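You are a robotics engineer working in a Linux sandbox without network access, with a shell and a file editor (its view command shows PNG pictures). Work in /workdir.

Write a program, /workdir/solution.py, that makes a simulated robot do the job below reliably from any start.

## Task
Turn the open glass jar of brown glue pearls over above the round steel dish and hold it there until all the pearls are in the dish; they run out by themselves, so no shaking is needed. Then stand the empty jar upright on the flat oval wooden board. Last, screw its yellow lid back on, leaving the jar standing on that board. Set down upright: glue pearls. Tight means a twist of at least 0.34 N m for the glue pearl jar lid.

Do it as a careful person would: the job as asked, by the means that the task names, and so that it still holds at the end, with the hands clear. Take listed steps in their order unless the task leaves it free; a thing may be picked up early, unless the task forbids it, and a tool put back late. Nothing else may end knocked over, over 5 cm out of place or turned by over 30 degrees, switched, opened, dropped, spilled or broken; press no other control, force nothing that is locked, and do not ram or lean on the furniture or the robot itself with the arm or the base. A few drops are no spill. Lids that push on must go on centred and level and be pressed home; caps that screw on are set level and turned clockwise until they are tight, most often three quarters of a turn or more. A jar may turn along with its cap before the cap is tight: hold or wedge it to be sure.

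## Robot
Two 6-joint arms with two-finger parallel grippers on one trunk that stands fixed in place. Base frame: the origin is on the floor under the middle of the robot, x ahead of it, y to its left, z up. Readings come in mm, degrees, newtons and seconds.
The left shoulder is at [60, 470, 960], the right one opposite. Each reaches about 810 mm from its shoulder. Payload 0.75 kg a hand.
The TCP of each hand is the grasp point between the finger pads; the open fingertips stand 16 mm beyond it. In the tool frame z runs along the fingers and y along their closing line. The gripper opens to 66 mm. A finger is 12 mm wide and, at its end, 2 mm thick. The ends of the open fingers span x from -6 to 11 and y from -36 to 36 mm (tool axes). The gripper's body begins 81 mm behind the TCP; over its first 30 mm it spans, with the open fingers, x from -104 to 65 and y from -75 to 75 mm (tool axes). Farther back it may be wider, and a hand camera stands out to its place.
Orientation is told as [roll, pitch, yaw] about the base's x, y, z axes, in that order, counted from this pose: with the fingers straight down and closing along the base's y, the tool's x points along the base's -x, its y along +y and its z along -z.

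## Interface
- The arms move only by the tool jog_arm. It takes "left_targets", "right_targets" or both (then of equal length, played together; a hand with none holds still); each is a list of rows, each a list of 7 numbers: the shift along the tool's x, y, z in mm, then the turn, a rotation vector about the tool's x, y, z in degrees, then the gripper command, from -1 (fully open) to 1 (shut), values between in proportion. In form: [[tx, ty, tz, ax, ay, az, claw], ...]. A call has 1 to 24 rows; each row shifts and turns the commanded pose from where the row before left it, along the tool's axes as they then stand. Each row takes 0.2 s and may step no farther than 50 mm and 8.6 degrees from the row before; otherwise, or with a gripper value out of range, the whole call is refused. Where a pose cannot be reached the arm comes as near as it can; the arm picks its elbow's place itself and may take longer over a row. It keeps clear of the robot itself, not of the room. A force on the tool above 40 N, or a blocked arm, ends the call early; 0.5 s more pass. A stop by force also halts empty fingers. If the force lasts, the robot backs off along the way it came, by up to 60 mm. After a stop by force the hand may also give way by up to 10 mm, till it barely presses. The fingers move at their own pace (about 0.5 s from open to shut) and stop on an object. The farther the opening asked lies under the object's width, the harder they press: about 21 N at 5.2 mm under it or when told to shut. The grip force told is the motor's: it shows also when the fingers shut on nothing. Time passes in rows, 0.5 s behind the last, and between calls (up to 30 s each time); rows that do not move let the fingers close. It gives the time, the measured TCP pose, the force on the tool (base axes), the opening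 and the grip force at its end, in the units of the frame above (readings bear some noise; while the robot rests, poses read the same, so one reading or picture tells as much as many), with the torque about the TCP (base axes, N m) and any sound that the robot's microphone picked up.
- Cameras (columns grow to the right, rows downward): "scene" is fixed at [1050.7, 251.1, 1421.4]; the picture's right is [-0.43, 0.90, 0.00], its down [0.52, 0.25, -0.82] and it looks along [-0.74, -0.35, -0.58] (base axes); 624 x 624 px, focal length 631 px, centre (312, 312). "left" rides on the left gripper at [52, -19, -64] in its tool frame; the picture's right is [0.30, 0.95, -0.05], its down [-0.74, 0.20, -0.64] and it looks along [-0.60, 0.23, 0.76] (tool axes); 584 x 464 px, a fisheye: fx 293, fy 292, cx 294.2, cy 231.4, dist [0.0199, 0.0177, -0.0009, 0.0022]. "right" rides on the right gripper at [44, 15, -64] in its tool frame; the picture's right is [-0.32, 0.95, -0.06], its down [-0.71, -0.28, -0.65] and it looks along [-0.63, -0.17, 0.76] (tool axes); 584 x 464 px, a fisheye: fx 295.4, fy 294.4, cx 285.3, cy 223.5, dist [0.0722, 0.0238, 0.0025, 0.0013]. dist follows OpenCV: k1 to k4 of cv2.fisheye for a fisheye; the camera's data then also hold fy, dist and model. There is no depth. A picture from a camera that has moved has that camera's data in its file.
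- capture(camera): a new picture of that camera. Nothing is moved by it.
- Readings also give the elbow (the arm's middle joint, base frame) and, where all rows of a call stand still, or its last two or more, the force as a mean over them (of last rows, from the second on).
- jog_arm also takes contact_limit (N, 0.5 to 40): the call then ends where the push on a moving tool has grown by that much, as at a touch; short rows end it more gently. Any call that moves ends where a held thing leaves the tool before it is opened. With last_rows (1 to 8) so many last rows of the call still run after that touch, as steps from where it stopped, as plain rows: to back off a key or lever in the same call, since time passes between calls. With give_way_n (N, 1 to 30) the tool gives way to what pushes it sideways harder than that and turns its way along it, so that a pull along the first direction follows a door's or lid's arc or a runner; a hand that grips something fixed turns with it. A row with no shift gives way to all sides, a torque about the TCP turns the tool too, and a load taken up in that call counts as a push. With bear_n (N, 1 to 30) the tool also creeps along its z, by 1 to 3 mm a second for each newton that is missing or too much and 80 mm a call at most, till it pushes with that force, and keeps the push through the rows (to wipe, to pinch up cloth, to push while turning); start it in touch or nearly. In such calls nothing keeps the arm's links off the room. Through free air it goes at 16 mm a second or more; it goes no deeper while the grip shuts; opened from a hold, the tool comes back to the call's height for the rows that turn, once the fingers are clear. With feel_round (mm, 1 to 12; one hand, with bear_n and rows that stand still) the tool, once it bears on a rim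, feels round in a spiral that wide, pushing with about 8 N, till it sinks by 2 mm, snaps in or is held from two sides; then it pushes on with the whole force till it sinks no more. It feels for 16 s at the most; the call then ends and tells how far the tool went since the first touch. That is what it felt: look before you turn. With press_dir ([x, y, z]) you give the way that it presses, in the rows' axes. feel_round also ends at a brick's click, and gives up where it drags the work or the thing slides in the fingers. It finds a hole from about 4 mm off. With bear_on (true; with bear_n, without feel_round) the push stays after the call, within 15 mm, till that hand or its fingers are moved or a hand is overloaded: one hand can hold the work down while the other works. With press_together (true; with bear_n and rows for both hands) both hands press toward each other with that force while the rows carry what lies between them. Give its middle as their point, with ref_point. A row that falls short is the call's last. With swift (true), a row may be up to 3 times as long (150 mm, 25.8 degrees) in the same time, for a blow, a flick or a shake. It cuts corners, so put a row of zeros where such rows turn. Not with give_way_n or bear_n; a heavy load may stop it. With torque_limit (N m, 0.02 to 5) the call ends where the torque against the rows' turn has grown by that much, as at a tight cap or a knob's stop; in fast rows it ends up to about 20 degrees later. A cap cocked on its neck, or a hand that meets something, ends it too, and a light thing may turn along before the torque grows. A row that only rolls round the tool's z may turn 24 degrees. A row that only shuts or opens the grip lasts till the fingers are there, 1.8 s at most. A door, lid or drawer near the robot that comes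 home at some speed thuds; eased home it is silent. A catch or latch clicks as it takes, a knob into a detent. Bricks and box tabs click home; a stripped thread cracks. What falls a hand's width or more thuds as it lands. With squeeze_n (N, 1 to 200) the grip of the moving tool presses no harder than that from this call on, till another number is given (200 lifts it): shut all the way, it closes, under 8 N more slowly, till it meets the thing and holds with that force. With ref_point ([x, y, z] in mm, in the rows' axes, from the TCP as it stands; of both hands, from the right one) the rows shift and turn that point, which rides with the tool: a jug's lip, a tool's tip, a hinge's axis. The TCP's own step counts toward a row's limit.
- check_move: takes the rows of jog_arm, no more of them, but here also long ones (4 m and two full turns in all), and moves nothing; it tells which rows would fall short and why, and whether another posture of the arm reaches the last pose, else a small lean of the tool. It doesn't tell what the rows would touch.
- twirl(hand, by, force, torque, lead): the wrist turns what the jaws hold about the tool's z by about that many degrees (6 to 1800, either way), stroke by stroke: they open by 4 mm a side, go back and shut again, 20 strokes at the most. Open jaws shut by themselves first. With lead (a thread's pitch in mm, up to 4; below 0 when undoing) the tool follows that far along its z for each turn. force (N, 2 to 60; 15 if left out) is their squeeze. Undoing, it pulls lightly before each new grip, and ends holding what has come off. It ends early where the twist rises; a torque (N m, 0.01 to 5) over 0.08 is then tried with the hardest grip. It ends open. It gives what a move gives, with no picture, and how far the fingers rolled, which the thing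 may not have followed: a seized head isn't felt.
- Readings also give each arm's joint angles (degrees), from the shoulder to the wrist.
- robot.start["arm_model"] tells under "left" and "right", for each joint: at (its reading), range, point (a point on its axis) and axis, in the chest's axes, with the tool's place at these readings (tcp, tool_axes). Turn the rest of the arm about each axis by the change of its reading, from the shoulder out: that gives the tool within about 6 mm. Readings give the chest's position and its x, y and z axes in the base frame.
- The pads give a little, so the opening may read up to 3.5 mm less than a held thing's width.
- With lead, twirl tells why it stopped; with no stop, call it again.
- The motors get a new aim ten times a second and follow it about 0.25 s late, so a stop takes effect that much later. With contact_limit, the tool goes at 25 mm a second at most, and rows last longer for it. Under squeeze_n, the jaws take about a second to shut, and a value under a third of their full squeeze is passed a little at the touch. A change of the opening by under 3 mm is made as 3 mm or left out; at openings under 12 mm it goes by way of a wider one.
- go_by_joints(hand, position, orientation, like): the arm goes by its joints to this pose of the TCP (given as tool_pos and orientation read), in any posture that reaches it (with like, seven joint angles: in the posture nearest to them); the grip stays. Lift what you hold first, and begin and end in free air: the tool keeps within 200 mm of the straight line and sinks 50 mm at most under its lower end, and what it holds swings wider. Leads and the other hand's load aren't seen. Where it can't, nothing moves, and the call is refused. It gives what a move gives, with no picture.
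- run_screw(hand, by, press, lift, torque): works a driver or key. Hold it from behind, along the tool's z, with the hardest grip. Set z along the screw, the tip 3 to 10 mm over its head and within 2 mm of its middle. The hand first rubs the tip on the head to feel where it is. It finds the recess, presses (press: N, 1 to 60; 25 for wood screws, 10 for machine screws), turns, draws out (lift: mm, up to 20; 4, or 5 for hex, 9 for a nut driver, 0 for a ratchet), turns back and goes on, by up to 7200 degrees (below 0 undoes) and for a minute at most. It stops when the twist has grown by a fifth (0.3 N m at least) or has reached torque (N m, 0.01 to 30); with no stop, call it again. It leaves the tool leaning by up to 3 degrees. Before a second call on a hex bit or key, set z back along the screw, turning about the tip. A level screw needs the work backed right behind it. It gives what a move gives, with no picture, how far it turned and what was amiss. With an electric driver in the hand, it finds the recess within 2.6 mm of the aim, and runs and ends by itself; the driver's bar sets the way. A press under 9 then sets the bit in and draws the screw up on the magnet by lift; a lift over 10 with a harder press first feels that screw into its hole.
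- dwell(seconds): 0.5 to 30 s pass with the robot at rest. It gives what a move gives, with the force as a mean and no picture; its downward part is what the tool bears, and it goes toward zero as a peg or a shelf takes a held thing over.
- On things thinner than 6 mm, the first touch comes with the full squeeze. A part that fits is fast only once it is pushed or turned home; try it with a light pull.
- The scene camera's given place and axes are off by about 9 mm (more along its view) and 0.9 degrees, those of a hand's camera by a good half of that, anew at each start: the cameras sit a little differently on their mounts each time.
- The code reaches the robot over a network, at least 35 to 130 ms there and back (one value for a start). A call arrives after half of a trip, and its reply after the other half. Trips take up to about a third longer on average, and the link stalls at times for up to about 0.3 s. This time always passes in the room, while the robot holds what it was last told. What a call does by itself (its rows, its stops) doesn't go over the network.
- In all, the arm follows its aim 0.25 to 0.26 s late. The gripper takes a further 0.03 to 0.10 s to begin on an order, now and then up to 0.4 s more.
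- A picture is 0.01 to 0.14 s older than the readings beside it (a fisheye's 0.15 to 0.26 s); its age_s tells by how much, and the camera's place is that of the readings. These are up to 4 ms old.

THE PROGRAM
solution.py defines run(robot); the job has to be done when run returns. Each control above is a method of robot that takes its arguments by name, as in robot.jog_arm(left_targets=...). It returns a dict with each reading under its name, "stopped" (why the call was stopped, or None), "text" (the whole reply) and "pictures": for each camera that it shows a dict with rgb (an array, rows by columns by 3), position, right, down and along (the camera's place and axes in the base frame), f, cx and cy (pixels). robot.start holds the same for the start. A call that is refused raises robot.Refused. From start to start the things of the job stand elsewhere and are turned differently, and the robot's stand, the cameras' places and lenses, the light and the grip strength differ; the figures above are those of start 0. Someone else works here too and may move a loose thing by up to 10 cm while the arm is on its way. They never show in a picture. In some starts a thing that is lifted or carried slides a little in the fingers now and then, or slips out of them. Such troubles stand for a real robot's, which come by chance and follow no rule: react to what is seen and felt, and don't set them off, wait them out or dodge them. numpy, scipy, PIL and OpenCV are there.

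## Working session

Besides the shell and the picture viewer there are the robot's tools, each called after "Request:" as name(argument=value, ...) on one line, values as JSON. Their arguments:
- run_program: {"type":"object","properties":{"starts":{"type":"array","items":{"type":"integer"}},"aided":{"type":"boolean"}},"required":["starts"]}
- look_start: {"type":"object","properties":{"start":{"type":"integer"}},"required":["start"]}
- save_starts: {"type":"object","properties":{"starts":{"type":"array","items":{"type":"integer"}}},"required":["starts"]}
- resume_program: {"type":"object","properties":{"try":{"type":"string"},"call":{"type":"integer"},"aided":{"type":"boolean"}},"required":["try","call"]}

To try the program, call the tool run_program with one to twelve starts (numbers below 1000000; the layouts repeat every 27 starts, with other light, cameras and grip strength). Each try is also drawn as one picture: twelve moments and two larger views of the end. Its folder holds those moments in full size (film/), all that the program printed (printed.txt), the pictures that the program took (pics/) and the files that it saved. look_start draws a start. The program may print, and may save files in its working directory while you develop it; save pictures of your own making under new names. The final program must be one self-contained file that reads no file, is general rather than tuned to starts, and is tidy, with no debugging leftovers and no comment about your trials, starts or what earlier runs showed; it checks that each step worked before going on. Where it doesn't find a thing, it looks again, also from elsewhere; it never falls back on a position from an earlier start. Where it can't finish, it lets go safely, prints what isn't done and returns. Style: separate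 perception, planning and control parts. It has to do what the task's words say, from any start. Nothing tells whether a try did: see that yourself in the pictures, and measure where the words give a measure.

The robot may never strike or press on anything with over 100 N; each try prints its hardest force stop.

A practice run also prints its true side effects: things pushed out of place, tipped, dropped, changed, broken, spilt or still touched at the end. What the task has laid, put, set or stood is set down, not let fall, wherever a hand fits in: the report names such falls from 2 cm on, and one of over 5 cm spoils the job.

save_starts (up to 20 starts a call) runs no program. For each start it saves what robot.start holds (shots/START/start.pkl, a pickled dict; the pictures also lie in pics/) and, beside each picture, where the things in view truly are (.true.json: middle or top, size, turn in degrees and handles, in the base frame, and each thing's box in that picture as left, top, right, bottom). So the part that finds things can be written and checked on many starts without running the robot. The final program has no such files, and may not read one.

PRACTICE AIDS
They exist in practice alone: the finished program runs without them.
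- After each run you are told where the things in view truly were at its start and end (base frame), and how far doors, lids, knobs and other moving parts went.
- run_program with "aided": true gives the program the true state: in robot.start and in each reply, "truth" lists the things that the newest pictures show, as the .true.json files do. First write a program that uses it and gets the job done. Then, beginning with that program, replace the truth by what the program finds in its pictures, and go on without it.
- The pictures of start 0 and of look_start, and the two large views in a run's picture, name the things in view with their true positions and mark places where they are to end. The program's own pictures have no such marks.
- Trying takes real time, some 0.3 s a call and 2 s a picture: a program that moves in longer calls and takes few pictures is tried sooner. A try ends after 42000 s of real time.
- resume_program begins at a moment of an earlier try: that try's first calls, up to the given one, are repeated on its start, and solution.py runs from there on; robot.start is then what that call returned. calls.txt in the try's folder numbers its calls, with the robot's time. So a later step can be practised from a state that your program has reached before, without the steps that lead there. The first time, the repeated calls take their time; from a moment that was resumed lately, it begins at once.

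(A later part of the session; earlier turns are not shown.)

```bash
cd /workdir/dev; cat src/c_pictures.py
```

```text
# ======================================================================================
# Perception: shapes in pictures
# ======================================================================================

# Colour channels, as weights on the logarithms of red, green and blue, so that a colour cast
# hardly changes their steps. They are scaled so that a thing's edge is a step of 1 or more.
YELLOW = (-4.0, 10.7, -6.7)
ORANGE = (9.3, -5.3, -4.0)
STEEL = (-12.5, 0.0, 12.5)
DARK = (-1.5, -2.0, -1.5)


@dataclass(frozen=True)
class Round:
    """A round or oval thing with an upright wall between two heights.

    Its outline is made of the edges named: the "foot" and the "crease" at the bottom and the
    top of the wall that faces the camera, and the top's edge at the "back".
    """
    name: str
    colour: tuple
    radii: tuple
    low: float
    high: float
    edges: tuple
    excess: float = 0.3  # the least by which its face exceeds the surroundings in its colour
    blur: float = 1.0    # the smoothing that suits a search for it
    bore: float = 0.0

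    @property
    def top(self):
        return pose(UP * self.high)

    @property
    def oval(self):
        return self.radii[0] != self.radii[1]

    def rim(self, outward):
        """The points of the ground plan's border that have these normals."""
        return unit(outward * [*self.radii, 0]) * [*self.radii, 0]

    def walls(self, outward):
        """For each wall, its ground plan's points and whether it looks outward (1) or inward."""
        yield self.rim(outward), 1
        if self.bore:
            yield self.bore * outward, -1

    def outline(self, eye):
        """Points on the edges, the edges' directions there and the colours that end there."""
        outward, parts = compass(72), []
        foot, side = (self.low, 1) if eye[2] > self.low else (self.high, -1)
        for plan, sense in self.walls(outward):
            along = sense * np.cross(UP, outward)
            front = sense * np.sum(outward * (eye - plan), axis=1) > 0
            kinds = {"foot": (front, foot, side, self.colour), "crease": (front, self.high, -1, DARK),
                     "back": (~front, self.high, 1, self.colour)}
            for chosen, height, way, colour in map(kinds.get, self.edges):
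                parts.append(np.c_[plan + UP * height, way * along, [colour] * len(plan)][chosen])
        return np.hsplit(np.vstack(parts), 3)


# The glass jar is told by the yellow ring round its neck, or by its lid once that is on.
JAR = Round("jar", YELLOW, (30.4, 30.4), 81.3, 83.2, ("foot",), excess=0.5, blur=0.6, bore=27.3)
CAPPED = Round("jar", YELLOW, (30.2, 30.2), 102.5, 103.0, ("crease", "back"))
LID = Round("lid", YELLOW, (30.2, 30.2), 0.5, 14.5, ("foot", "crease", "back"))
BOARD = Round("board", ORANGE, (73.7, 48.9), 1.0, 19.5, ("foot", "crease", "back"), excess=-0.7, blur=1.6)
DISH = Round("dish", STEEL, (54.8, 54.8), 35.5, 36.0, ("foot", "back"))
THINGS = (JAR, LID, BOARD, DISH)


@dataclass(frozen=True)
class Fingers:
    """The edges of the two fingers that a hand's camera sees, in the tool's frame."""
    opening: float
    EDGES = (((-17.4, 4.25, -30.0), (-1.0, -0.24, 15.5), 14),
             ((-1.0, -0.24, 15.5), (8.7, -0.24, 15.5), 6),
             ((8.7, 1.8, 15.5), (15.9, 17.0, -20.0), 12))

    def outline(self, _eye):
        parts = []
        for side, (first, last, count) in itertools.product((-1, 1), self.EDGES):
            ends = (np.array([first, last]) + [0, self.opening / 2, 0]) * [1, side, 1]
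            way = unit(ends[1] - ends[0])
            parts.append(np.c_[np.linspace(ends[0] + 2 * way, ends[1] - 2 * way, count),
                               [-side * way] * count, [DARK] * count])
        return np.hsplit(np.vstack(parts), 3)


def sample(image, pixels, order=1):
    return map_coordinates(image, [pixels[..., 1], pixels[..., 0]], order=order, mode="nearest")


class View:
    """A picture with its lens and the place where its camera is believed to be."""

    def __init__(self, picture):
        self.picture = picture
        self.place = pose_from_axes(picture["position"], [picture[k] for k in ("right", "down", "along")])
        self.place_for = None  # gives that place for a state of the survey
        self.rgb = cv2.GaussianBlur(np.asarray(picture["rgb"], np.float32), (0, 0), 0.7)
        self.log_rgb = np.log(self.rgb + 30)
        self.glare = np.uint8(self.rgb[..., :2].min(axis=2) > 243)
        self.depth = np.zeros(self.glare.shape, np.float32)  # how far the sight is free
        self.depth[4:-4, 4:-4] = np.inf

    def channel(self, colour):
        return self.log_rgb @ np.float32(colour)

    def pixels(self, points):
        """Where points, given in the camera's frame, appear."""
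        lens = self.picture
        x, y, z = np.moveaxis(points, -1, 0)
        if lens.get("model") == "fisheye":
            radius = np.hypot(x, y) + 1e-9
            theta = np.arctan2(radius, z)
            scale = theta * np.polyval([*lens["dist"][::-1], 1], np.minimum(theta, 1.4) ** 2) / radius
        else:
            scale = 1 / np.maximum(z, 1e-3)
        return np.stack([lens["f"] * x * scale + lens["cx"],
                         lens.get("fy", lens["f"]) * y * scale + lens["cy"]], axis=-1)

    def shows(self, points):
        """Whether points, given in the camera's frame, are in view."""
        return sample(self.depth, self.pixels(points), 0) > norm(points, axis=-1)

    def hide(self, points, depth=None):
        """Disregard what lies behind a convex body, given by points in the base frame."""
        seen = apply(inv(self.place), points)
        if seen[:, 2].min() > 5:
            hull, cover = cv2.convexHull(np.int32(self.pixels(seen))), np.zeros_like(self.glare)
            cv2.fillConvexPoly(cover, hull, 1)
            cv2.polylines(cover, [hull], True, 1, 9)
            depth = norm(seen.mean(axis=0)) if depth is None else depth
            np.minimum(self.depth, depth, out=self.depth, where=cover > 0)

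    def trace(self, shape, seen):
        """An outline's points, pixels, normals and colours, for a pose in the camera's frame."""
        points, directions, colours = shape.outline(inv(seen)[:3, 3])
        pixels = self.pixels(apply(seen, points))
        along = unit(self.pixels(apply(seen, points + 0.1 * directions)) - pixels)
        return points, pixels, np.c_[-along[:, 1], along[:, 0]], colours


def find_edges(view, pixels, normals, colours, reach):
    """Along each normal, where its colour ends, and whether it does so clearly."""
    offsets = np.arange(-reach - 2, reach + 2.01, 0.25)
    probes = pixels[:, None] + normals[:, None] * offsets[:, None]
    rgb = np.stack([sample(view.rgb[..., k], probes) for k in range(3)], axis=-1)
    profile = np.einsum("nkc,nc->nk", np.log(rgb + 30), colours)
    fall, offsets = profile[:, :-8] - profile[:, 8:], offsets[4:-4]
    best = np.argmax(fall * np.exp(-0.5 * (offsets / reach) ** 2), axis=1)
    each = np.arange(len(best))
    # The logarithm shifts a blurred edge towards its dark side; the plain colours don't.
    change = rgb[:, :-8] - rgb[:, 8:]
    slope = np.einsum("nkc,nc->nk", change, change[each, best])
    slope *= np.abs(offsets - offsets[best][:, None]) <= 1.5
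    weights = np.maximum(slope - 0.7 * slope.max(axis=1, keepdims=True), 0) + 1e-9
    offset = weights @ offsets / weights.sum(axis=1)
    return pixels + normals * offset[:, None], fall[each, best] > 0.4


@dataclass
class Fit:
    seen: np.ndarray         # the shape's pose in the camera's frame
    in_view: float           # the share of its outline that is neither hidden nor lost in glare
    support: float           # the share of that part which the picture bears out
    information: np.ndarray  # the inverse covariance of the fit's six parameters


def fit_outline(view, shape, seen_at, spread, reaches=(5, 3, 2, 1.5), step=np.zeros(6)):
    """Lay a shape's outline on the picture's edges.

    seen_at turns six parameters into a pose in the camera's frame; spread tells how far from
    zero they are expected to lie.
    """
    prior = np.diag(1 / np.square(spread))

    def misses(at):
        return np.sum((view.pixels(apply(seen_at(at), points)) - edges) * normals, axis=1)

    for reach in reaches:
        points, pixels, normals, colours = view.trace(shape, seen_at(step))
        edges, clear = find_edges(view, pixels, normals, colours, reach)
        in_view = view.shows(apply(seen_at(step), points))
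        for _ in range(4):
            miss = misses(step)
            slopes = np.array([(misses(step + 1e-3 * e) - miss) / 1e-3 for e in np.eye(6)])
            weighted = slopes * (clear & in_view) / (1 + (miss / (0.4 * reach)) ** 2) / 0.5 ** 2
            information = weighted @ slopes.T
            step = step - np.linalg.solve(information + prior, weighted @ miss + prior @ step)
    borne_out = clear & in_view & (np.abs(misses(step)) < 1.3)
    glare = sample(view.glare, pixels + 3 * normals) & sample(view.glare, pixels - 3 * normals)
    share = np.mean(borne_out | in_view & (glare == 0))
    return Fit(seen_at(step), share, borne_out.mean() / max(share, 0.35), information)


def best_shift(view, shape, seen, shifts, probe):
    """Of these shifts in the camera's frame, the one that lays the outline on most edges."""
    points, _, normals, colours = view.trace(shape, seen)
    score = 0
    for colour in np.unique(colours, axis=0):
        chosen, image = np.all(colours == colour, axis=1), view.channel(colour)
        shifted = apply(seen, points[chosen]) + shifts[:, None]
        pixels, across = view.pixels(shifted), probe * normals[chosen]
        fall = sample(image, pixels - across) - sample(image, pixels + across)
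        score = score + np.sum(np.tanh(fall) * view.shows(shifted), axis=1)
    return shifts[score.argmax()]


def find_mount(view, stated, opening):
    """The fit of the fingers, whose inverse is the place of a hand's camera in the tool's frame."""
    fingers = Fingers(opening)
    points, _, normals, _ = view.trace(fingers, inv(stated))
    across, along = np.arange(-12, 12.1, 1.5), np.arange(-21, 21.1, 3)
    shifts = np.transpose(combinations(across, across, along))
    pixels = view.pixels(apply(inv(stated), points) - shifts[:, None])
    dark = view.channel(DARK) / 5
    score = sum(np.tanh(sample(dark, pixels - normals * k) - sample(dark, pixels + normals * k))
                for k in (3, 7)).mean(axis=1)
    return fit_outline(view, fingers, lambda step: inv(stated @ nudge(step)),
                       (3.2, 3.2, 6.3, 0.3, 0.3, 0.3), (8, 4, 2, 1.5),
                       np.r_[shifts[score.argmax()], 0, 0, 0])


def candidates(view, shape, centre, extent):
    """Scores and poses of the likeliest upright shapes with their foot at the centre's height."""
    cell, border = 2.0, 40
    xs, ys = (c + cell * np.arange(-(e // cell) - border, e // cell + border + 1)
              for c, e in zip(centre, extent))
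    ground = np.stack([*np.meshgrid(xs, ys, indexing="ij"),
                       np.full((len(xs), len(ys)), centre[2])], axis=-1)
    image = view.channel(shape.colour)

    def slopes(height):
        seen = apply(inv(view.place), ground + UP * height)
        flat = cv2.GaussianBlur(sample(image, view.pixels(seen)), (0, 0), shape.blur)
        slope = np.stack(np.gradient(flat), axis=-1) * view.shows(seen)[..., None]
        return slope / (norm(slope, axis=-1, keepdims=True) + 0.2 / max(shape.blur, 1))

    def window(array, point):
        i, j = np.round(point[:2] / cell).astype(int) + border
        return array[i:i + len(xs) - 2 * border, j:j + len(ys) - 2 * border]

    low_slopes, high_slopes = slopes(shape.low), slopes(shape.high)
    to_eye = np.float32(view.place[:3, 3] - window(ground, np.zeros(3)))
    yaws = [turn(UP * yaw) for yaw in (range(0, 180, 10) if shape.oval else [0])]
    scores = np.zeros((len(yaws), *to_eye.shape[:2]), np.float32)
    for outward in np.float32(compass(32)):
        on_low, on_high = (s @ -outward[:2] for s in (low_slopes, high_slopes))
        on_low, on_high = on_low * np.abs(on_low), on_high * np.abs(on_high)
        eye_out = to_eye @ outward
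        for score, yaw in zip(scores, yaws):
            for plan, sense in shape.walls(outward @ yaw):
                point = yaw @ plan
                front = sense * (eye_out - point @ outward) > 0
                score += sense * np.where(front, window(on_low, point), window(on_high, point))
    best = scores.max(axis=0) / (64 if shape.bore else 32)
    return [(best[i, j], pose(ground[i + border, j + border], yaws[scores[:, i, j].argmax()]))
            for i, j in np.argwhere((best == maximum_filter(best, 11)) & (best > 0.03))]


def refine(view, shape, place, lean=4.0):
    """Fit a shape that is within a few pixels of this place."""
    before, after = inv(view.place) @ place @ shape.top, inv(shape.top)
    return fit_outline(view, shape, lambda step: before @ nudge(step) @ after,
                       (10, 10, 10, lean, lean, 10 if shape.oval else 1e-3))


def search(view, shape, centre, extent, heights):
    """Fits of an upright shape that stands within this extent of a centre."""
    found = [c for height in heights for c in candidates(view, shape, centre + UP * height, extent)]
    found.sort(key=lambda candidate: -candidate[0])
    return [refine(view, shape, place) for _, place in found[:6]]


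def track(view, shape, place, lean=4.0):
    """The fit of a shape that is within about 15 mm of this place."""
    seen = inv(view.place) @ place
    sight = (seen @ shape.top)[:3, 3]
    across, along = np.arange(-15, 15.1, 1.25), np.arange(-15, 15.1, 3)
    shifts = np.transpose(turn_onto(UP, sight) @ combinations(across, across, along))
    shift = best_shift(view, shape, seen, shifts, max(1.5, view.picture["f"] / norm(sight)))
    return refine(view, shape, view.place @ pose(shift) @ seen, lean)


def filling(view, shape, seen):
    """The share of a shape's face that has more of its colour than the surroundings have."""
    image = view.channel(shape.colour)

    def colours(scales, height):
        points = apply(seen, np.multiply.outer(scales, shape.rim(compass(36))) + UP * height)
        return np.ma.array(sample(image, view.pixels(points)), mask=~view.shows(points))

    if shape.bore:
        face, around = colours((0.85, 0.9, 0.95), shape.high).max(axis=0), colours((0.3, 0.6, 1.15), shape.high)
    elif sample(view.glare, view.pixels(apply(seen, [UP * shape.high])))[0] and "crease" in shape.edges:
        return 0.9
    else:
        face, around = colours((0.3, 0.6, 0.85), shape.high), colours((1.2, 1.35), shape.high)
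    if not (face.count() and around.count()):
        return 0.0
    return np.mean(face.compressed() > np.median(around.compressed()) + shape.excess)


def quality(view, shape, fit):
    return fit.support * filling(view, shape, fit.seen)


def pearls_show(view, jar):
    """Whether dark brown specks lie on the bottom of an upright jar with this pose."""
    bottom = np.zeros_like(view.glare)
    border = view.pixels(apply(inv(view.place) @ jar, 32 * compass(36) + 6 * UP))
    cv2.fillConvexPoly(bottom, np.int32(border), 1)
    dark = view.channel(DARK)
    specks = np.uint8(dark > np.percentile(dark[bottom > 0], 30) + 1.5) & bottom
    return cv2.erode(specks, np.ones((4, 4))).any()
```

```bash
cd /workdir/dev; cat src/d_survey.py
```

```text
# ======================================================================================
# Perception: where the things and the hands truly are
# ======================================================================================

class Trouble(Exception):
    """A step did not work out."""


class Survey:
    """A Kalman filter over the things' places and the errors of the joints and the fixed camera.

    A joint's error has a lasting part and one that changes with the posture. A thing's place
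    is its x, its y and its height over the bench.
    """
    LASTING = (1.0, 1.0, 1.5, 2.5, 2.0, 2.0)
    CHANGING = (0.25, 0.3, 0.4, 0.6, 0.6, 0.6)
    USUAL_BENCH = 800.0

    def __init__(self):
        spreads = {"scene": (6, 6, 10, 0.7, 0.7, 0.7), "bench": (20,)}
        for hand in HANDS:
            spreads[hand], spreads[hand, "changing"] = self.LASTING, self.CHANGING
        for shape in THINGS:
            spreads[shape.name], spreads[shape.name, "scale"] = (0, 0, 0), (0.01,)
        ends = np.cumsum([len(spread) for spread in spreads.values()])
        self.part = dict(zip(spreads, np.split(np.arange(ends[-1]), ends[:-1])))
        self.state = np.zeros(ends[-1])
        self.covariance = np.diag(np.concatenate(list(spreads.values())) ** 2)
        self.yaws = {}
        self.postures = {}

    @property
    def bench(self):
        return self.USUAL_BENCH + self.state[self.part["bench"][0]]

    def knows(self, shape):
        return shape.name in self.yaws

    def place(self, shape, state=None):
        state = self.state if state is None else state
        foot = state[self.part[shape.name]] + UP * (self.USUAL_BENCH + state[self.part["bench"]])
        return pose(foot) @ spin("z", self.yaws[shape.name])

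    def errors(self, camera, state=None):
        """The errors of a hand's joints, or those of the fixed camera's pose."""
        state = self.state if state is None else state
        changing = state[self.part[camera, "changing"]] if camera in HANDS else 0
        return state[self.part[camera]] + changing

    def put(self, shape, place, height, spread):
        """Note that a thing stands about here, at this height over the bench."""
        part = self.part[shape.name]
        self.state[part] = *place[:2, 3], height
        self.covariance[part] = self.covariance[:, part] = 0
        self.covariance[part, part] = np.square([spread, spread, 0.5])
        self.yaws[shape.name] = bearing(place[:3, 0])

    def forget(self, shape):
        self.yaws.pop(shape.name, None)

    def loosen(self, shape, spread):
        level = self.part[shape.name][:2]
        self.covariance[level, level] += spread ** 2

    def note_posture(self, hand, joints):
        way = norm((joints - self.postures.get(hand, joints)) * [1, 1, 1, 0.5, 0.5, 0.3])
        kept, part = np.exp(-(way + 1) / 120), self.part[hand, "changing"]
        self.state[part] *= kept
        self.covariance[part] *= kept
        self.covariance[:, part] *= kept
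        self.covariance[part, part] += (1 - kept ** 2) * np.square(self.CHANGING)
        self.postures[hand] = joints

    def learn(self, view, shape, fit):
        """Take in a sighting, unless no upright thing at that height could have caused it."""
        to_top = inv(fit.seen @ shape.top)

        def misses(state):
            expected = inv(view.place_for(state)) @ self.place(shape, state) @ shape.top
            expected[:3, 3] *= 1 + state[self.part[shape.name, "scale"]]
            miss = to_top @ expected
            return np.r_[miss[:3, 3], np.degrees([-miss[1, 2], miss[0, 2]])]

        sight = np.r_[to_top[:3, 3], 0, 0]
        blur = norm(sight) / view.picture["f"]
        noise = (9 * inv(fit.information + 1e-3 * np.eye(6))[:5, :5]
                 + np.diag([0.3 + blur ** 2 / 2] * 3 + [2.0] * 2)
                 + np.outer(sight, sight) * (0.004 + 0.4 * blur / shape.radii[1]) ** 2)
        miss = misses(self.state)
        slopes = np.transpose([(misses(self.state + 1e-4 * e) - miss) / 1e-4
                               for e in np.eye(len(self.state))])
        for moved in (0.5, 100.0):
            covariance, level = self.covariance.copy(), self.part[shape.name][:2]
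            covariance[level, level] += moved ** 2
            weight = inv(slopes @ covariance @ slopes.T + noise)
            if miss @ weight @ miss < 20:
                gain = covariance @ slopes.T @ weight
                self.state = self.state - gain @ miss
                rest = np.eye(len(self.state)) - gain @ slopes
                self.covariance = rest @ covariance @ rest.T + gain @ noise @ gain.T
                self.yaws[shape.name] = bearing((view.place @ fit.seen)[:3, 0])
                return True
        return False


HULLS = {"jar": np.vstack([36 * compass(16), 36 * compass(16) + 65 * UP, 31 * compass(16) + 84 * UP]),
         "lid": np.vstack([30.5 * compass(24), 30.5 * compass(24) + 15 * UP])}


class Eyes:
    """Takes pictures and finds the things in them."""
    WORK_MIDDLE, WORK_EXTENT = (480.0, 0.0), (320, 500)

    def __init__(self, robot, survey, arms):
        self.robot, self.survey, self.arms = robot, survey, arms
        self.mount_fits = {hand: [] for hand in HANDS}

    def look(self, camera):
        """A new view, in which whatever the robot and its loads cover is disregarded."""
        view, own = View(self.robot.capture(camera=camera)["pictures"][camera]), self.arms.get(camera)
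        stated, errors = view.place, self.survey.errors
        if own:
            self.fit_mount(own, view)
            self.survey.note_posture(camera, own.joints_read)
            joints = own.joints_read
            view.place_for = lambda state: own.chain.tool(joints + errors(camera, state)) @ own.mount
        else:
            view.place_for = lambda state: stated @ nudge(errors(camera, state))
        view.place = view.place_for(self.survey.state)
        for arm in self.arms.values():
            for side in (-1, 1):
                view.hide(apply(arm.place, finger_corners(arm.opening, side)), 0 if arm is own else None)
            if arm is not own:
                for *centre, radius in arm.chain.balls(arm.joints):
                    disc = compass(10) @ turn_onto(centre - view.place[:3, 3], UP)
                    view.hide(centre + radius * disc)
        return view

    def fit_mount(self, arm, view):
        """Find a camera's place on its hand from the open fingers in its first two pictures."""
        fits = self.mount_fits[arm.hand]
        if len(fits) < 2:
            fits.append(find_mount(view, inv(arm.chain.tool(arm.joints_read)) @ view.place, arm.opening))
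            arm.mount = inv(max(fits, key=lambda fit: fit.support).seen)

    def free(self, shape, place):
        """Whether no other thing is known to stand here."""
        others = [self.survey.place(other) for other in THINGS
                  if other.name != shape.name and self.survey.knows(other)]
        return all(distance(place, other) > 70 for other in others)

    def discover(self, views, shape):
        """Find a thing anywhere on the bench: at a free place that several views agree on."""
        sightings = []
        for view in views:
            view.place = view.place_for(self.survey.state)
            for fit in search(view, shape, np.r_[self.WORK_MIDDLE, self.survey.bench],
                              self.WORK_EXTENT, (-12, 12)):
                place, merit = view.place @ fit.seen, quality(view, shape, fit)
                if merit > 0.5 and self.free(shape, place):
                    sightings.append((merit ** 2 * fit.in_view, place, view, fit))
        sightings.sort(key=lambda sighting: sighting[0])
        groups = [{s[2]: s for s in sightings if distance(s[1], seed[1]) < 50}.values()
                  for seed in sightings]
        best = max(groups, key=lambda group: sum(s[0] for s in group), default=[])
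        if len(best) >= 2:
            best = sorted(best, key=lambda sighting: -sighting[0])
            self.survey.put(shape, best[0][1], 0, 100)
            if sum(self.survey.learn(view, shape, fit) for _, _, view, fit in best) < 2:
                self.survey.forget(shape)

    def sight(self, camera, shape):
        """Look for a standing thing where it was, else round about; tell whether it was found."""
        view, place = self.look(camera), self.survey.place(shape)
        for arm in self.arms.values():
            if arm.load:
                view.hide(apply(arm.place @ arm.held, HULLS[arm.load.name]))
        fit = track(view, shape, place)
        if quality(view, shape, fit) > 0.7 and self.survey.learn(view, shape, fit):
            return True
        step = 0.035 * abs(view.place[2, 3] - place[2, 3] - shape.high)
        fits = search(view, shape, place[:3, 3], (130, 130), step * np.arange(-2, 3))
        fits.sort(key=lambda fit: -quality(view, shape, fit) * fit.in_view)
        stacked = not self.free(shape, place)
        return any(fit.in_view > 0.5 and quality(view, shape, fit) > 0.75
                   and (stacked or self.free(shape, view.place @ fit.seen))
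                   and self.survey.learn(view, shape, fit) for fit in fits)

    def sight_load(self, arm):
        """Look how a thing lies in a hand; give the view if it was found."""
        view = self.look(arm.hand)
        fit = track(view, arm.load, arm.place @ arm.held, lean=8)
        fit = refine(view, arm.load, view.place @ fit.seen, lean=8)
        if quality(view, arm.load, fit) < 0.6:
            return None
        arm.held = inv(arm.place) @ view.place @ fit.seen
        return view
```

```bash
cd /workdir/dev; cat src/e_planning.py
```

```text
# ======================================================================================
# Planning
# ======================================================================================

JAR_HEIGHT, JAR_RADIUS, BOARD_HEIGHT = 98.0, 36.0, 22.0
CLUTTER_HEIGHT = 22.0      # what else may lie anywhere on the bench
NECK_HEIGHT = 93.0         # where the jar is gripped; its body is too wide for the fingers
SHOULDER_HEIGHT = 80.0     # the middle of open fingers that rest on the jar's shoulder
LID_SEAT = 89.0            # the height of the lid's foot on the jar
NECK_GRIP = (3, 0, 6)      # where in the tool's frame the neck's axis is held
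HOLD_GRIP = (3, 0, 8)      # where the shoulder's
LID_GRIP = (3, 0, 7)       # and where the middle of the lid's top

LOAD_BALLS = {
    "jar": np.vstack([np.c_[30 * compass(10) + 6 * UP, [6] * 10], [(0, 0, 45, 36)],
                      np.c_[24 * compass(10) + 94 * UP, [4] * 10]]),
    "lid": np.c_[23 * compass(10) + 7.5 * UP, [7.5] * 10]}


def holding(place, height, attitude, grip):
    """The tool's pose that puts its grip point this high over a place."""
    return pose(place[:3, 3] + np.multiply.outer(height, UP)) @ attitude @ inv(pose(grip))


def backed(tool, back, up=0.0):
    """A side-on tool, drawn back on the level and raised."""
    return pose(UP * up - back * unit(tool[..., :3, 2] * [1, 1, 0])) @ tool


def ball_gap(some, others):
    apart = norm(some[..., :, None, :3] - others[..., None, :, :3], axis=-1)
    return (apart - some[..., :, None, 3] - others[..., None, :, 3]).min(axis=(-2, -1))


def cramp(gap, wanted):
    """The cost of a gap that is narrower than wanted."""
    return np.maximum(wanted - gap, 0) ** 2 / 4


def cheapest(costs, what):
    if not np.min(costs) < 300:
        raise Trouble(f"no way found to {what}")
    return np.argmin(costs)


@dataclass
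class Capping:
    """How one hand holds the jar while the other turns the lid from one yaw to another."""
    hold: np.ndarray
    pitch: float
    first_yaw: float
    last_yaw: float


class Planner:
    """Chooses poses and paths that keep within the joints' ranges and clear of the room."""

    def __init__(self, survey, arms):
        self.survey, self.arms = survey, arms

    def room_gap(self, balls, touching=None):
        """The least gap between balls and the bench, the platform, the dish and the jar."""
        x, y, z, radius = np.moveaxis(balls, -1, 0)
        blocks = [(x - PLATFORM_FRONT, z - PLATFORM_TOP)]
        for shape, width, height in ((DISH, DISH.radii[0], DISH.high), (JAR, JAR_RADIUS, 104)):
            if self.survey.knows(shape) and shape is not touching:
                foot = self.survey.place(shape)[:3, 3]
                blocks.append((np.hypot(x - foot[0], y - foot[1]) - width, z - foot[2] - height))
        gaps = [np.where((beside > 0) & (above > 0), np.hypot(beside, above), np.maximum(beside, above))
                for beside, above in blocks]
        return np.min(np.min([z - self.survey.bench - CLUTTER_HEIGHT, *gaps], axis=0) - radius, axis=-1)

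    def gap(self, arm, joints, touching=None, loaded=True):
        """The least gap between an arm at these joint angles and all else."""
        balls = arm.chain.balls(joints)
        if arm.load and loaded:
            load = carried(arm.chain.tool(joints) @ arm.held, LOAD_BALLS[arm.load.name])
            balls = np.concatenate([balls, load], axis=-2)
        other = next(other for other in self.arms.values() if other is not arm)
        return np.minimum(self.room_gap(balls, touching), ball_gap(balls, other.chain.balls(other.joints)))

    def route(self, arm, goal):
        """Joint angles that lead to a pose of the tool, rising on the way if need be."""
        routes, costs = [], []
        ends = arm.chain.joints(np.array([arm.place, goal]))
        wanted = np.minimum(self.gap(arm, ends) - 1, 30)
        for rise, fall in itertools.product((0, 40, 90, 160), repeat=2):
            up = arm.chain.joints(line(arm.place, raised(arm.place, rise)))
            down = arm.chain.joints(line(goal, raised(goal, fall))[::-1])
            count = 2 + int(np.max(np.abs(down[0] - up[-1]) / [3, 3, 3, 6, 6, 6]))
            joints = np.vstack([up[:-1], np.linspace(up[-1], down[0], count), down[1:], ends[1:]])
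            tools = arm.chain.tool(joints)
            least = np.min([np.full(len(tools), 30), wanted[0] + 0.3 * distance(tools, arm.place),
                            wanted[1] + 0.3 * distance(tools, goal)], axis=0)
            lowest, highest = np.minimum(arm.chain.LOWEST, ends.min(axis=0)), np.maximum(arm.chain.HIGHEST, ends.max(axis=0))
            beyond = np.max(np.maximum(lowest - joints, joints - highest)) > 1
            routes.append(joints)
            costs.append(np.inf if beyond else cramp(self.gap(arm, joints), least).max() + (rise + fall) / 100)
        return routes[cheapest(costs, "move the " + arm.hand + " hand")]

    def lookout(self, arm, index=0, target=None):
        """A pose out of the way, with the bench or a target in sight between the fingers."""
        x, y = ((310, 270), (400, 170), (300, 380), (270, 150))[index]
        position = np.array([x, arm.chain.side * y, self.survey.bench + 260])
        target = (520, arm.chain.side * 200, 0) if target is None else target[:3, 3]
        yaw = bearing(target - position) - bearing(FINGERS_DOWN @ -arm.mount[:3, 3])
        return pose(position) @ facing(yaw, 90)

    def take_jar(self, arm):
        """The pose in which a hand, camera up, grips the jar's neck."""
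        jar = self.survey.place(JAR)
        inward, pitch = combinations(np.arange(15, 91, 5), np.arange(20, 39, 3))
        grips = holding(jar, NECK_HEIGHT, facing(arm.chain.heading(jar, inward), pitch, 180), NECK_GRIP)
        joints = arm.chain.joints(np.stack([backed(grips, 70, 90), backed(grips, 45), grips], axis=1))
        costs = (arm.chain.strain(joints) + cramp(self.gap(arm, joints, JAR).min(axis=1), 0)
                 + pitch / 2 + np.abs(inward - 35) / 20)
        return grips[cheapest(costs, "grip the jar")]

    def pour(self, arm, final_tilt):
        """The tool's poses that turn the held jar over with its mouth low above the dish."""
        dish, held = self.survey.place(DISH), arm.held
        upright = tilt(held) - 90
        rolls = np.arange(0, 181, 4)
        pitches = np.interp(rolls, (0, 90, 130, 180), (upright, 10, 6, 180 - final_tilt - upright))
        inward = np.arange(15, 91, 5)[:, None]
        attitudes = facing(arm.chain.heading(dish, inward), pitches, 180 + arm.chain.side * rolls)
        mouths = dish[:3, 3] - 12 * (attitudes @ held)[..., :3, 2] * [1, 1, 0]
        paths = pose(mouths - apply(attitudes @ held, UP * JAR_HEIGHT)) @ attitudes
        heights = np.arange(70, 200, 3)
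        trials = raised(paths[..., None, :, :], heights)
        clear = ((self.room_gap(carried(trials, HAND_BALLS)) > 5)
                 & (self.room_gap(carried(trials @ held, LOAD_BALLS["jar"])) > 14))
        needed = maximum_filter(heights[clear.argmax(axis=-1)], (1, 3))
        paths = raised(paths, uniform_filter1d(needed * 1.0, 3))
        joints = arm.chain.joints(paths)
        costs = (arm.chain.strain(joints) + cramp(self.gap(arm, joints).min(axis=1), 4)
                 + needed[:, rolls > 100].mean(axis=1) / 3 + np.abs(inward[:, 0] - 35) / 20)
        return paths[cheapest(costs, "turn the jar over above the dish")]

    def stand_jar(self, arm, place):
        """The tool's pose that stands the held jar upright at a place."""
        held = arm.held
        level = pose(rotation=turn_onto((facing(0, 0, 180) @ held)[:3, 2], UP)) @ facing(0, 0, 180)
        inward = np.arange(15, 91, 5)
        tools = holding(place, 0, spin("z", arm.chain.heading(place, inward)) @ level, held[:3, 3])
        joints = arm.chain.joints(np.stack([raised(tools, 50), tools, backed(tools, 50, 10)], axis=1))
        costs = (arm.chain.strain(joints) + cramp(self.gap(arm, joints, loaded=False).min(axis=1), 5)
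                 + np.abs(inward - 30) / 20)
        return tools[cheapest(costs, "stand the jar down")]

    def spot_on_board(self, capper):
        """The middle of the board, or a little nearer if the lid's hand has far to reach."""
        board = self.survey.place(BOARD)
        toward = (capper.chain.shoulder - board[:3, 3]) * [1, 1, 0]
        local = unit(toward @ board[:3, :3] * [20, 5, 0]) * [20, 5, 0]
        return pose(apply(board, local * np.clip((norm(toward) - 560) / 80, 0, 1) + UP * BOARD_HEIGHT))

    def capping(self, holder, capper, pitches=range(50, 91, 5)):
        """The two hands' attitudes on the jar.

        The turning fingers stay in front of and behind the jar as the holder sees it, so that
        they never meet the holding fingers.
        """
        jar = self.survey.place(JAR)
        inward, dip, pitch, quarter, stroke = combinations(
            np.arange(10, 76, 5), (0, 3), pitches, (-90, 90), range(4))
        first, last = np.array([(35, -35), (35, -5), (20, -20), (5, -35)])[stroke].T
        heading = holder.chain.heading(jar, inward)
        attitudes = facing(heading, dip)
        holds = holding(jar, SHOULDER_HEIGHT, attitudes, HOLD_GRIP)
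        yaws = np.linspace(heading + quarter + first, heading + quarter + last, 3, axis=1)
        turns = holding(jar, LID_SEAT + LID.high, facing(yaws, pitch[:, None]), LID_GRIP)
        ways_in = np.stack([backed(holds, 60, 15), holds], axis=1)
        ways_round = np.concatenate([raised(turns[:, :1], 25), turns], axis=1)
        apart = ball_gap(carried(turns, HAND_BALLS), carried(holds[:, None], BODY_BALLS)).min(axis=1)
        costs = (holder.chain.strain(holder.chain.joints(ways_in))
                 + capper.chain.strain(capper.chain.joints(ways_round))
                 + cramp(self.room_gap(carried(ways_in, HAND_BALLS), JAR).min(axis=1), 6)
                 + cramp(apart, 15) + (90 - pitch) / 3 + dip / 3 + (70 - first + last) / 6
                 + np.abs(inward - 30) / 20)
        best = cheapest(costs, "reach the jar with both hands")
        return Capping(attitudes[best], pitch[best], yaws[best, 0], yaws[best, -1])

    def take_lid(self, arm, pitch):
        """The pose in which a hand with this pitch grips the lid."""
        lid = self.survey.place(LID)
        inward = np.arange(-60, 61, 10)
        grips = holding(lid, LID.high, facing(arm.chain.heading(lid, inward), pitch), LID_GRIP)
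        joints = arm.chain.joints(np.stack([raised(grips, 100), grips], axis=1))
        costs = (arm.chain.strain(joints) + np.abs(inward) / 20
                 + cramp(self.room_gap(carried(grips, HAND_BALLS[HAND_BALLS[:, 2] < -40])), 15))
        return grips[cheapest(costs, "grip the lid")]
```

```bash
cd /workdir/dev; cat src/f_control.py src/g_task.py
```

```text
# ======================================================================================
# Control
# ======================================================================================

class Arm:
    """Moves one arm. Poses are true ones: the survey tells how far the readings are off."""
    PLAY = np.array([0.06, 0.65, 0.15, 0.2, 0.1, 0.1])  # how far friction holds each joint back

    def __init__(self, robot, hand, survey, arms):
        self.robot, self.hand, self.survey, self.arms = robot, hand, survey, arms
        self.chain = Chain(hand)
        self.read(robot.start)
        self.aim = self.chain.tool(self.joints_read)
        self.drag = np.zeros(6)
        self.free_lag = np.zeros(6)
        self.claw = -1.0
        self.mount = None             # the camera's pose in the tool's frame
        self.load = self.held = None  # the shape in the hand, and its pose in the tool's frame

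    def read(self, reply):
        angles = Rotation.from_euler("xyz", reply[self.hand + "_orientation"], degrees=True)
        self.joints_read = self.chain.joints(pose(reply[self.hand + "_tool_pos"], angles.as_matrix() @ FINGERS_DOWN))
        self.opening = reply[self.hand + "_opening"]
        self.torque = np.array(reply[self.hand + "_torque"])

    @property
    def joints(self):
        return self.joints_read + self.survey.errors(self.hand)

    @property
    def place(self):
        return self.chain.tool(self.joints)

    @property
    def lag(self):
        return self.chain.joints(self.aim) - self.joints_read

    def send(self, aims, **options):
        """Command these poses one after the other; tell why the arm stopped early, if it did."""
        for first in range(0, len(aims), 24):
            rows = []
            for aim in aims[first:first + 24]:
                rows.append([*step_between(self.aim, aim).tolist(), self.claw])
                self.aim = aim
            reply = self.robot.jog_arm(**{self.hand + "_targets": rows}, **options)
            for arm in self.arms.values():
                arm.read(reply)
            if reply["stopped"]:
                self.aim, self.drag = self.chain.tool(self.joints_read), np.zeros(6)
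                self.free_lag = np.zeros(6)
                return reply["stopped"]
        return None

    def play(self, aims, **options):
        stopped = self.send(aims, **options)
        if stopped:
            raise Trouble(stopped)

    def follow(self, path):
        """Go along these joint angles, commanding ahead of each joint by its play."""
        joints, command, aims = self.joints, self.joints_read + self.lag, [self.aim]
        for following in path:
            drag = np.clip(self.drag + (following - joints) / 0.08, -1, 1)
            command = command + following - joints + self.PLAY * (drag - self.drag)
            joints, self.drag = following, drag
            aims.extend(line(aims[-1], self.chain.tool(command), 45, 8))
        self.play(aims[1:])

    def move(self, goal, stride=15.0):
        """Go straight to a pose, by this much in each row."""
        path = self.chain.joints(line(self.place, goal, stride))
        if np.abs(np.diff([self.joints, *path], axis=0)).max() > 45 or path[:, 2].min() < 25:
            raise Trouble(f"the {self.hand} arm can't go straight there")
        self.follow(path)

    def settle(self, goal, stride=10.0, tolerance=1.2):
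        """Go to a pose in free air and make up for the soft joints; tell how far off it ends."""
        self.move(goal, stride)
        owed = 0.0
        for _ in range(8):
            before = self.place
            if distance(before, goal) < tolerance or owed > 7:
                break
            self.move(goal, stride)
            owed += max(distance(before, goal) - distance(before, self.place), -owed)
        self.free_lag = self.lag - self.PLAY * self.drag
        return distance(self.place, goal)

    def lower(self, goal, firmness):
        """Sink to a goal's height till the hand is this many mm behind; tell the height left."""
        owed = 0.0
        while owed < firmness and (self.place - goal)[2, 3] > 0.5:
            before = self.place
            drift = np.clip((goal - before)[:2, 3], -1, 1) / 2
            self.move(pose([*drift, -2.5]) @ before)
            owed = max(owed + 2.5 - (before - self.place)[2, 3], 0)
        return (self.place - goal)[2, 3]

    def relax(self, press=0.0):
        """Take the strain out of the arm, but for aiming this much lower than it is."""
        self.drag = np.zeros(6)
        self.play(line(self.aim, raised(self.chain.tool(self.joints_read + self.free_lag), -press)))

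    def shut(self, squeeze=200):
        self.claw = 1.0
        self.play([self.aim] * 3, squeeze_n=squeeze)

    def open(self):
        self.claw, self.load = -1.0, None
        self.play([self.aim] * 2)

    def wait(self, seconds):
        reply = self.robot.dwell(seconds=seconds)
        for arm in self.arms.values():
            arm.read(reply)

    def seat(self):
        """Bear down and feel round till what the hand holds sinks into its seat."""
        if not self.send([self.aim] * 4, bear_n=8, feel_round=5, press_dir=(-self.place[2, :3]).tolist()):
            # Bearing leaves the aim at an unknown depth; a stop at a touch sets it anew.
            self.send(line(self.aim, raised(self.aim, -4), 1), contact_limit=0.5)

    def twist(self):
        """The torque against a clockwise turn about the vertical, from the last joint alone."""
        axis = self.chain.tool(self.joints_read)[:3, 2]
        return self.torque @ axis / axis[2]


# ======================================================================================
# The job
# ======================================================================================

GRIP_WIDTHS = {"jar": (50.0, 58.0), "lid": (56.5, 62.5)}
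HOLD_WIDTH = 62.0  # at a smaller opening the holding fingers touch the lid
TIGHT = 0.6        # N m as read: the twist asked for, the joint's friction and a margin


class Job:
    def __init__(self, robot):
        self.survey, self.arms = Survey(), {}
        for hand in HANDS:
            self.arms[hand] = Arm(robot, hand, self.survey, self.arms)
        self.eyes = Eyes(robot, self.survey, self.arms)
        self.planner = Planner(self.survey, self.arms)
        self.pourer = self.capper = self.capping = None

    def travel(self, arm, goal):
        arm.follow(self.planner.route(arm, goal))

    def see(self, shape, *cameras):
        """Look for a thing with each of these cameras; tell whether any found it."""
        return any([self.eyes.sight(camera, shape) for camera in cameras])

    def find_things(self):
        views = [self.eyes.look(hand) for hand in HANDS]
        for index in range(4):
            for arm in self.arms.values():
                self.travel(arm, self.planner.lookout(arm, index))
            views += [self.eyes.look(camera) for camera in ("scene", *HANDS)]
            for shape in THINGS:
                if not self.survey.knows(shape):
                    self.eyes.discover(views, shape)
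            missing = [shape.name for shape in THINGS if not self.survey.knows(shape)]
            if not missing:
                break
        else:
            raise Trouble("not found: " + ", ".join(missing))
        self.pourer, self.capper = self.arms.values()
        if self.survey.place(DISH)[1, 3] < self.survey.place(LID)[1, 3]:
            self.pourer, self.capper = self.capper, self.pourer

    def close_in(self, arm, shape, plan, stages):
        """Bring a hand to its planned pose on a thing by stages, looking again at each."""
        for _ in range(4):
            planned_for, goal = self.survey.place(shape), plan()
            self.travel(arm, stages[0](goal))
            self.see(shape, arm.hand) or self.see(shape, "scene")
            for stage in (*stages[1:], np.array, np.array):
                shift = (self.survey.place(shape) - planned_for)[:3, 3]
                if norm(shift) > 20:
                    break
                arm.settle(stage(pose(shift) @ goal), tolerance=1.2 if stage is np.array else 2.5)
                seen = self.see(shape, arm.hand) or self.see(shape, "scene")
                shift = (self.survey.place(shape) - planned_for)[:3, 3]
                if seen and distance(arm.place, pose(shift) @ goal) < 1.8:
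                    return
            else:
                if distance(arm.place, pose(shift) @ goal) < 4:
                    return
            arm.move(stages[0](goal))
        raise Trouble(f"the {arm.hand} hand didn't get to the {shape.name}")

    def check_load(self, arm):
        least, most = GRIP_WIDTHS[arm.load.name]
        if not least < arm.opening < most:
            raise Trouble(f"the {arm.load.name} isn't in the grip")
        return self.eyes.sight_load(arm)

    def grip(self, arm, shape):
        arm.shut()
        arm.load, arm.held = shape, inv(arm.place) @ self.survey.place(shape)
        self.check_load(arm)
        self.survey.forget(shape)

    def take_jar(self):
        arm = self.pourer
        self.travel(self.capper, self.planner.lookout(self.capper, target=self.survey.place(BOARD)))
        self.close_in(arm, JAR, lambda: self.planner.take_jar(arm),
                      [lambda grip: backed(grip, 70, 90), lambda grip: backed(grip, 40, 10)])
        self.grip(arm, JAR)
        arm.move(raised(arm.place, 50), 8)
        self.check_load(arm)

    def pour(self):
        arm = self.pourer
        self.see(DISH, "scene", arm.hand)
        for _ in range(4):
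            dish = self.survey.place(DISH)
            self.travel(arm, self.planner.pour(arm, 163)[0])
            self.check_load(arm)
            self.see(DISH, arm.hand, "scene")
            if distance(dish, self.survey.place(DISH)) < 15:
                break
        path = self.planner.pour(arm, 163)
        arm.settle(path[0], tolerance=3)
        arm.follow(arm.chain.joints(path[:18]))
        self.see(DISH, "scene")
        self.check_load(arm)
        path = self.planner.pour(arm, 163)
        arm.settle(path[17], tolerance=3)
        slow = [p for a, b in zip(path[17:], path[18:]) for p in line(a, b, 20, 2.4)]
        arm.follow(arm.chain.joints(np.array(slow)))
        arm.wait(4)
        self.check_load(arm)
        self.eyes.look("scene")
        arm.follow(arm.chain.joints(path[::-1]))
        self.check_load(arm)

    def stand_jar(self):
        arm = self.pourer
        self.see(BOARD, "scene", self.capper.hand)

        def goal():
            return self.planner.stand_jar(arm, self.planner.spot_on_board(self.capper))

        for _ in range(4):
            board = self.survey.place(BOARD)
            self.travel(arm, raised(goal(), 35))
            self.check_load(arm)
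            self.see(BOARD, "scene", self.capper.hand, arm.hand)
            if distance(board, self.survey.place(BOARD)) < 15:
                break
        arm.settle(raised(goal(), 12), tolerance=2)
        view = self.check_load(arm)
        print("pearls", view and pearls_show(view, arm.place @ arm.held))
        self.set_down(arm, goal(), BOARD_HEIGHT)
        arm.move(backed(arm.place, 50, 10), 8)
        if not self.see(JAR, arm.hand):
            raise Trouble("the jar doesn't stand on the board")
        arm.move(backed(arm.place, 40, 60))

    def set_down(self, arm, goal, height):
        """Lower a load till it is borne, then let go."""
        arm.move(raised(goal, 2), 4)
        if arm.lower(raised(goal, -15), 7) < 1:
            raise Trouble("nothing bears the " + arm.load.name)
        arm.relax(1)
        self.survey.put(arm.load, arm.place @ arm.held, height, 5)
        arm.open()

    def take_lid(self):
        arm = self.capper
        self.capping = self.planner.capping(self.pourer, arm)
        self.close_in(arm, LID, lambda: self.planner.take_lid(arm, self.capping.pitch),
                      [lambda grip: raised(grip, 100), lambda grip: raised(grip, 25)])
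        self.grip(arm, LID)
        arm.move(raised(arm.place, 45), 8)
        self.check_load(arm)

    def hold_pose(self, above=0.0):
        return holding(self.survey.place(JAR), SHOULDER_HEIGHT + above, self.capping.hold, HOLD_GRIP)

    def hold_jar(self):
        arm = self.pourer
        self.close_in(arm, JAR, lambda: self.hold_pose(8),
                      [lambda hold: backed(hold, 70, 5), lambda hold: backed(hold, 35, 2)])
        self.clamp()

    def clamp(self):
        arm = self.pourer
        arm.lower(self.hold_pose(-3), 10)
        arm.shut(15)
        self.see(JAR, arm.hand)

    def set_lid(self):
        arm = self.capper

        def goal(height, back=0.0):
            attitude = facing(self.capping.first_yaw, self.capping.pitch)
            level = pose(rotation=turn_onto((attitude @ arm.held)[:3, 2], UP)) @ attitude
            return (pose(-back * unit(level[:3, 0] * [1, 1, 0]))
                    @ holding(self.survey.place(JAR), height, level, arm.held[:3, 3]))

        self.travel(arm, goal(JAR_HEIGHT + 60, 35))
        self.check_load(arm)
        self.see(JAR, arm.hand)
        arm.settle(goal(JAR_HEIGHT + 18, 22), tolerance=3)
        self.see(JAR, arm.hand)
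        arm.settle(goal(JAR_HEIGHT + 8))
        self.check_load(arm)
        arm.settle(goal(JAR_HEIGHT + 3), 4, 0.8)
        if arm.lower(goal(LID_SEAT - 3), 7) > 5:
            arm.seat()
        arm.load = None
        self.see(CAPPED, arm.hand)

    def screw(self):
        arm, plan = self.capper, self.capping

        def at(yaws):
            return holding(self.survey.place(JAR), CAPPED.high, facing(yaws, plan.pitch), LID_GRIP)

        tight = 0
        for _ in range(14):
            axis, start = pose(self.survey.place(JAR)[:3, 3]), arm.place
            for turned in np.arange(10, plan.first_yaw - plan.last_yaw + 1, 10):
                arm.follow(arm.chain.joints(axis @ spin("z", np.array([-5, -10])) @ inv(axis) @ arm.place))
                if arm.twist() > TIGHT:
                    tight += 1
                    break
            arm.open()
            if tight == 2:
                break
            if self.pourer.opening < HOLD_WIDTH:
                self.pourer.open()
                self.pourer.relax()
                self.clamp()
            self.survey.loosen(JAR, 2)
            self.see(CAPPED, arm.hand)
            arm.follow(arm.chain.joints(at(np.linspace(plan.first_yaw - turned, plan.first_yaw, 12))))
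            self.see(CAPPED, arm.hand)
            arm.settle(at(plan.first_yaw), tolerance=1.5)
            arm.shut()
        arm.move(raised(arm.place, 50), 6)
        self.pourer.relax()
        self.pourer.open()
        self.pourer.move(backed(self.pourer.place, 70, 6), 6)
        for arm in (self.capper, self.pourer):
            self.travel(arm, self.planner.lookout(arm))
        print(self.see(CAPPED, "scene"))


def run(robot):
    job = Job(robot)
    for step in (job.find_things, job.take_jar, job.pour, job.stand_jar, job.take_lid, job.hold_jar, job.set_lid, job.screw):
        step()
```

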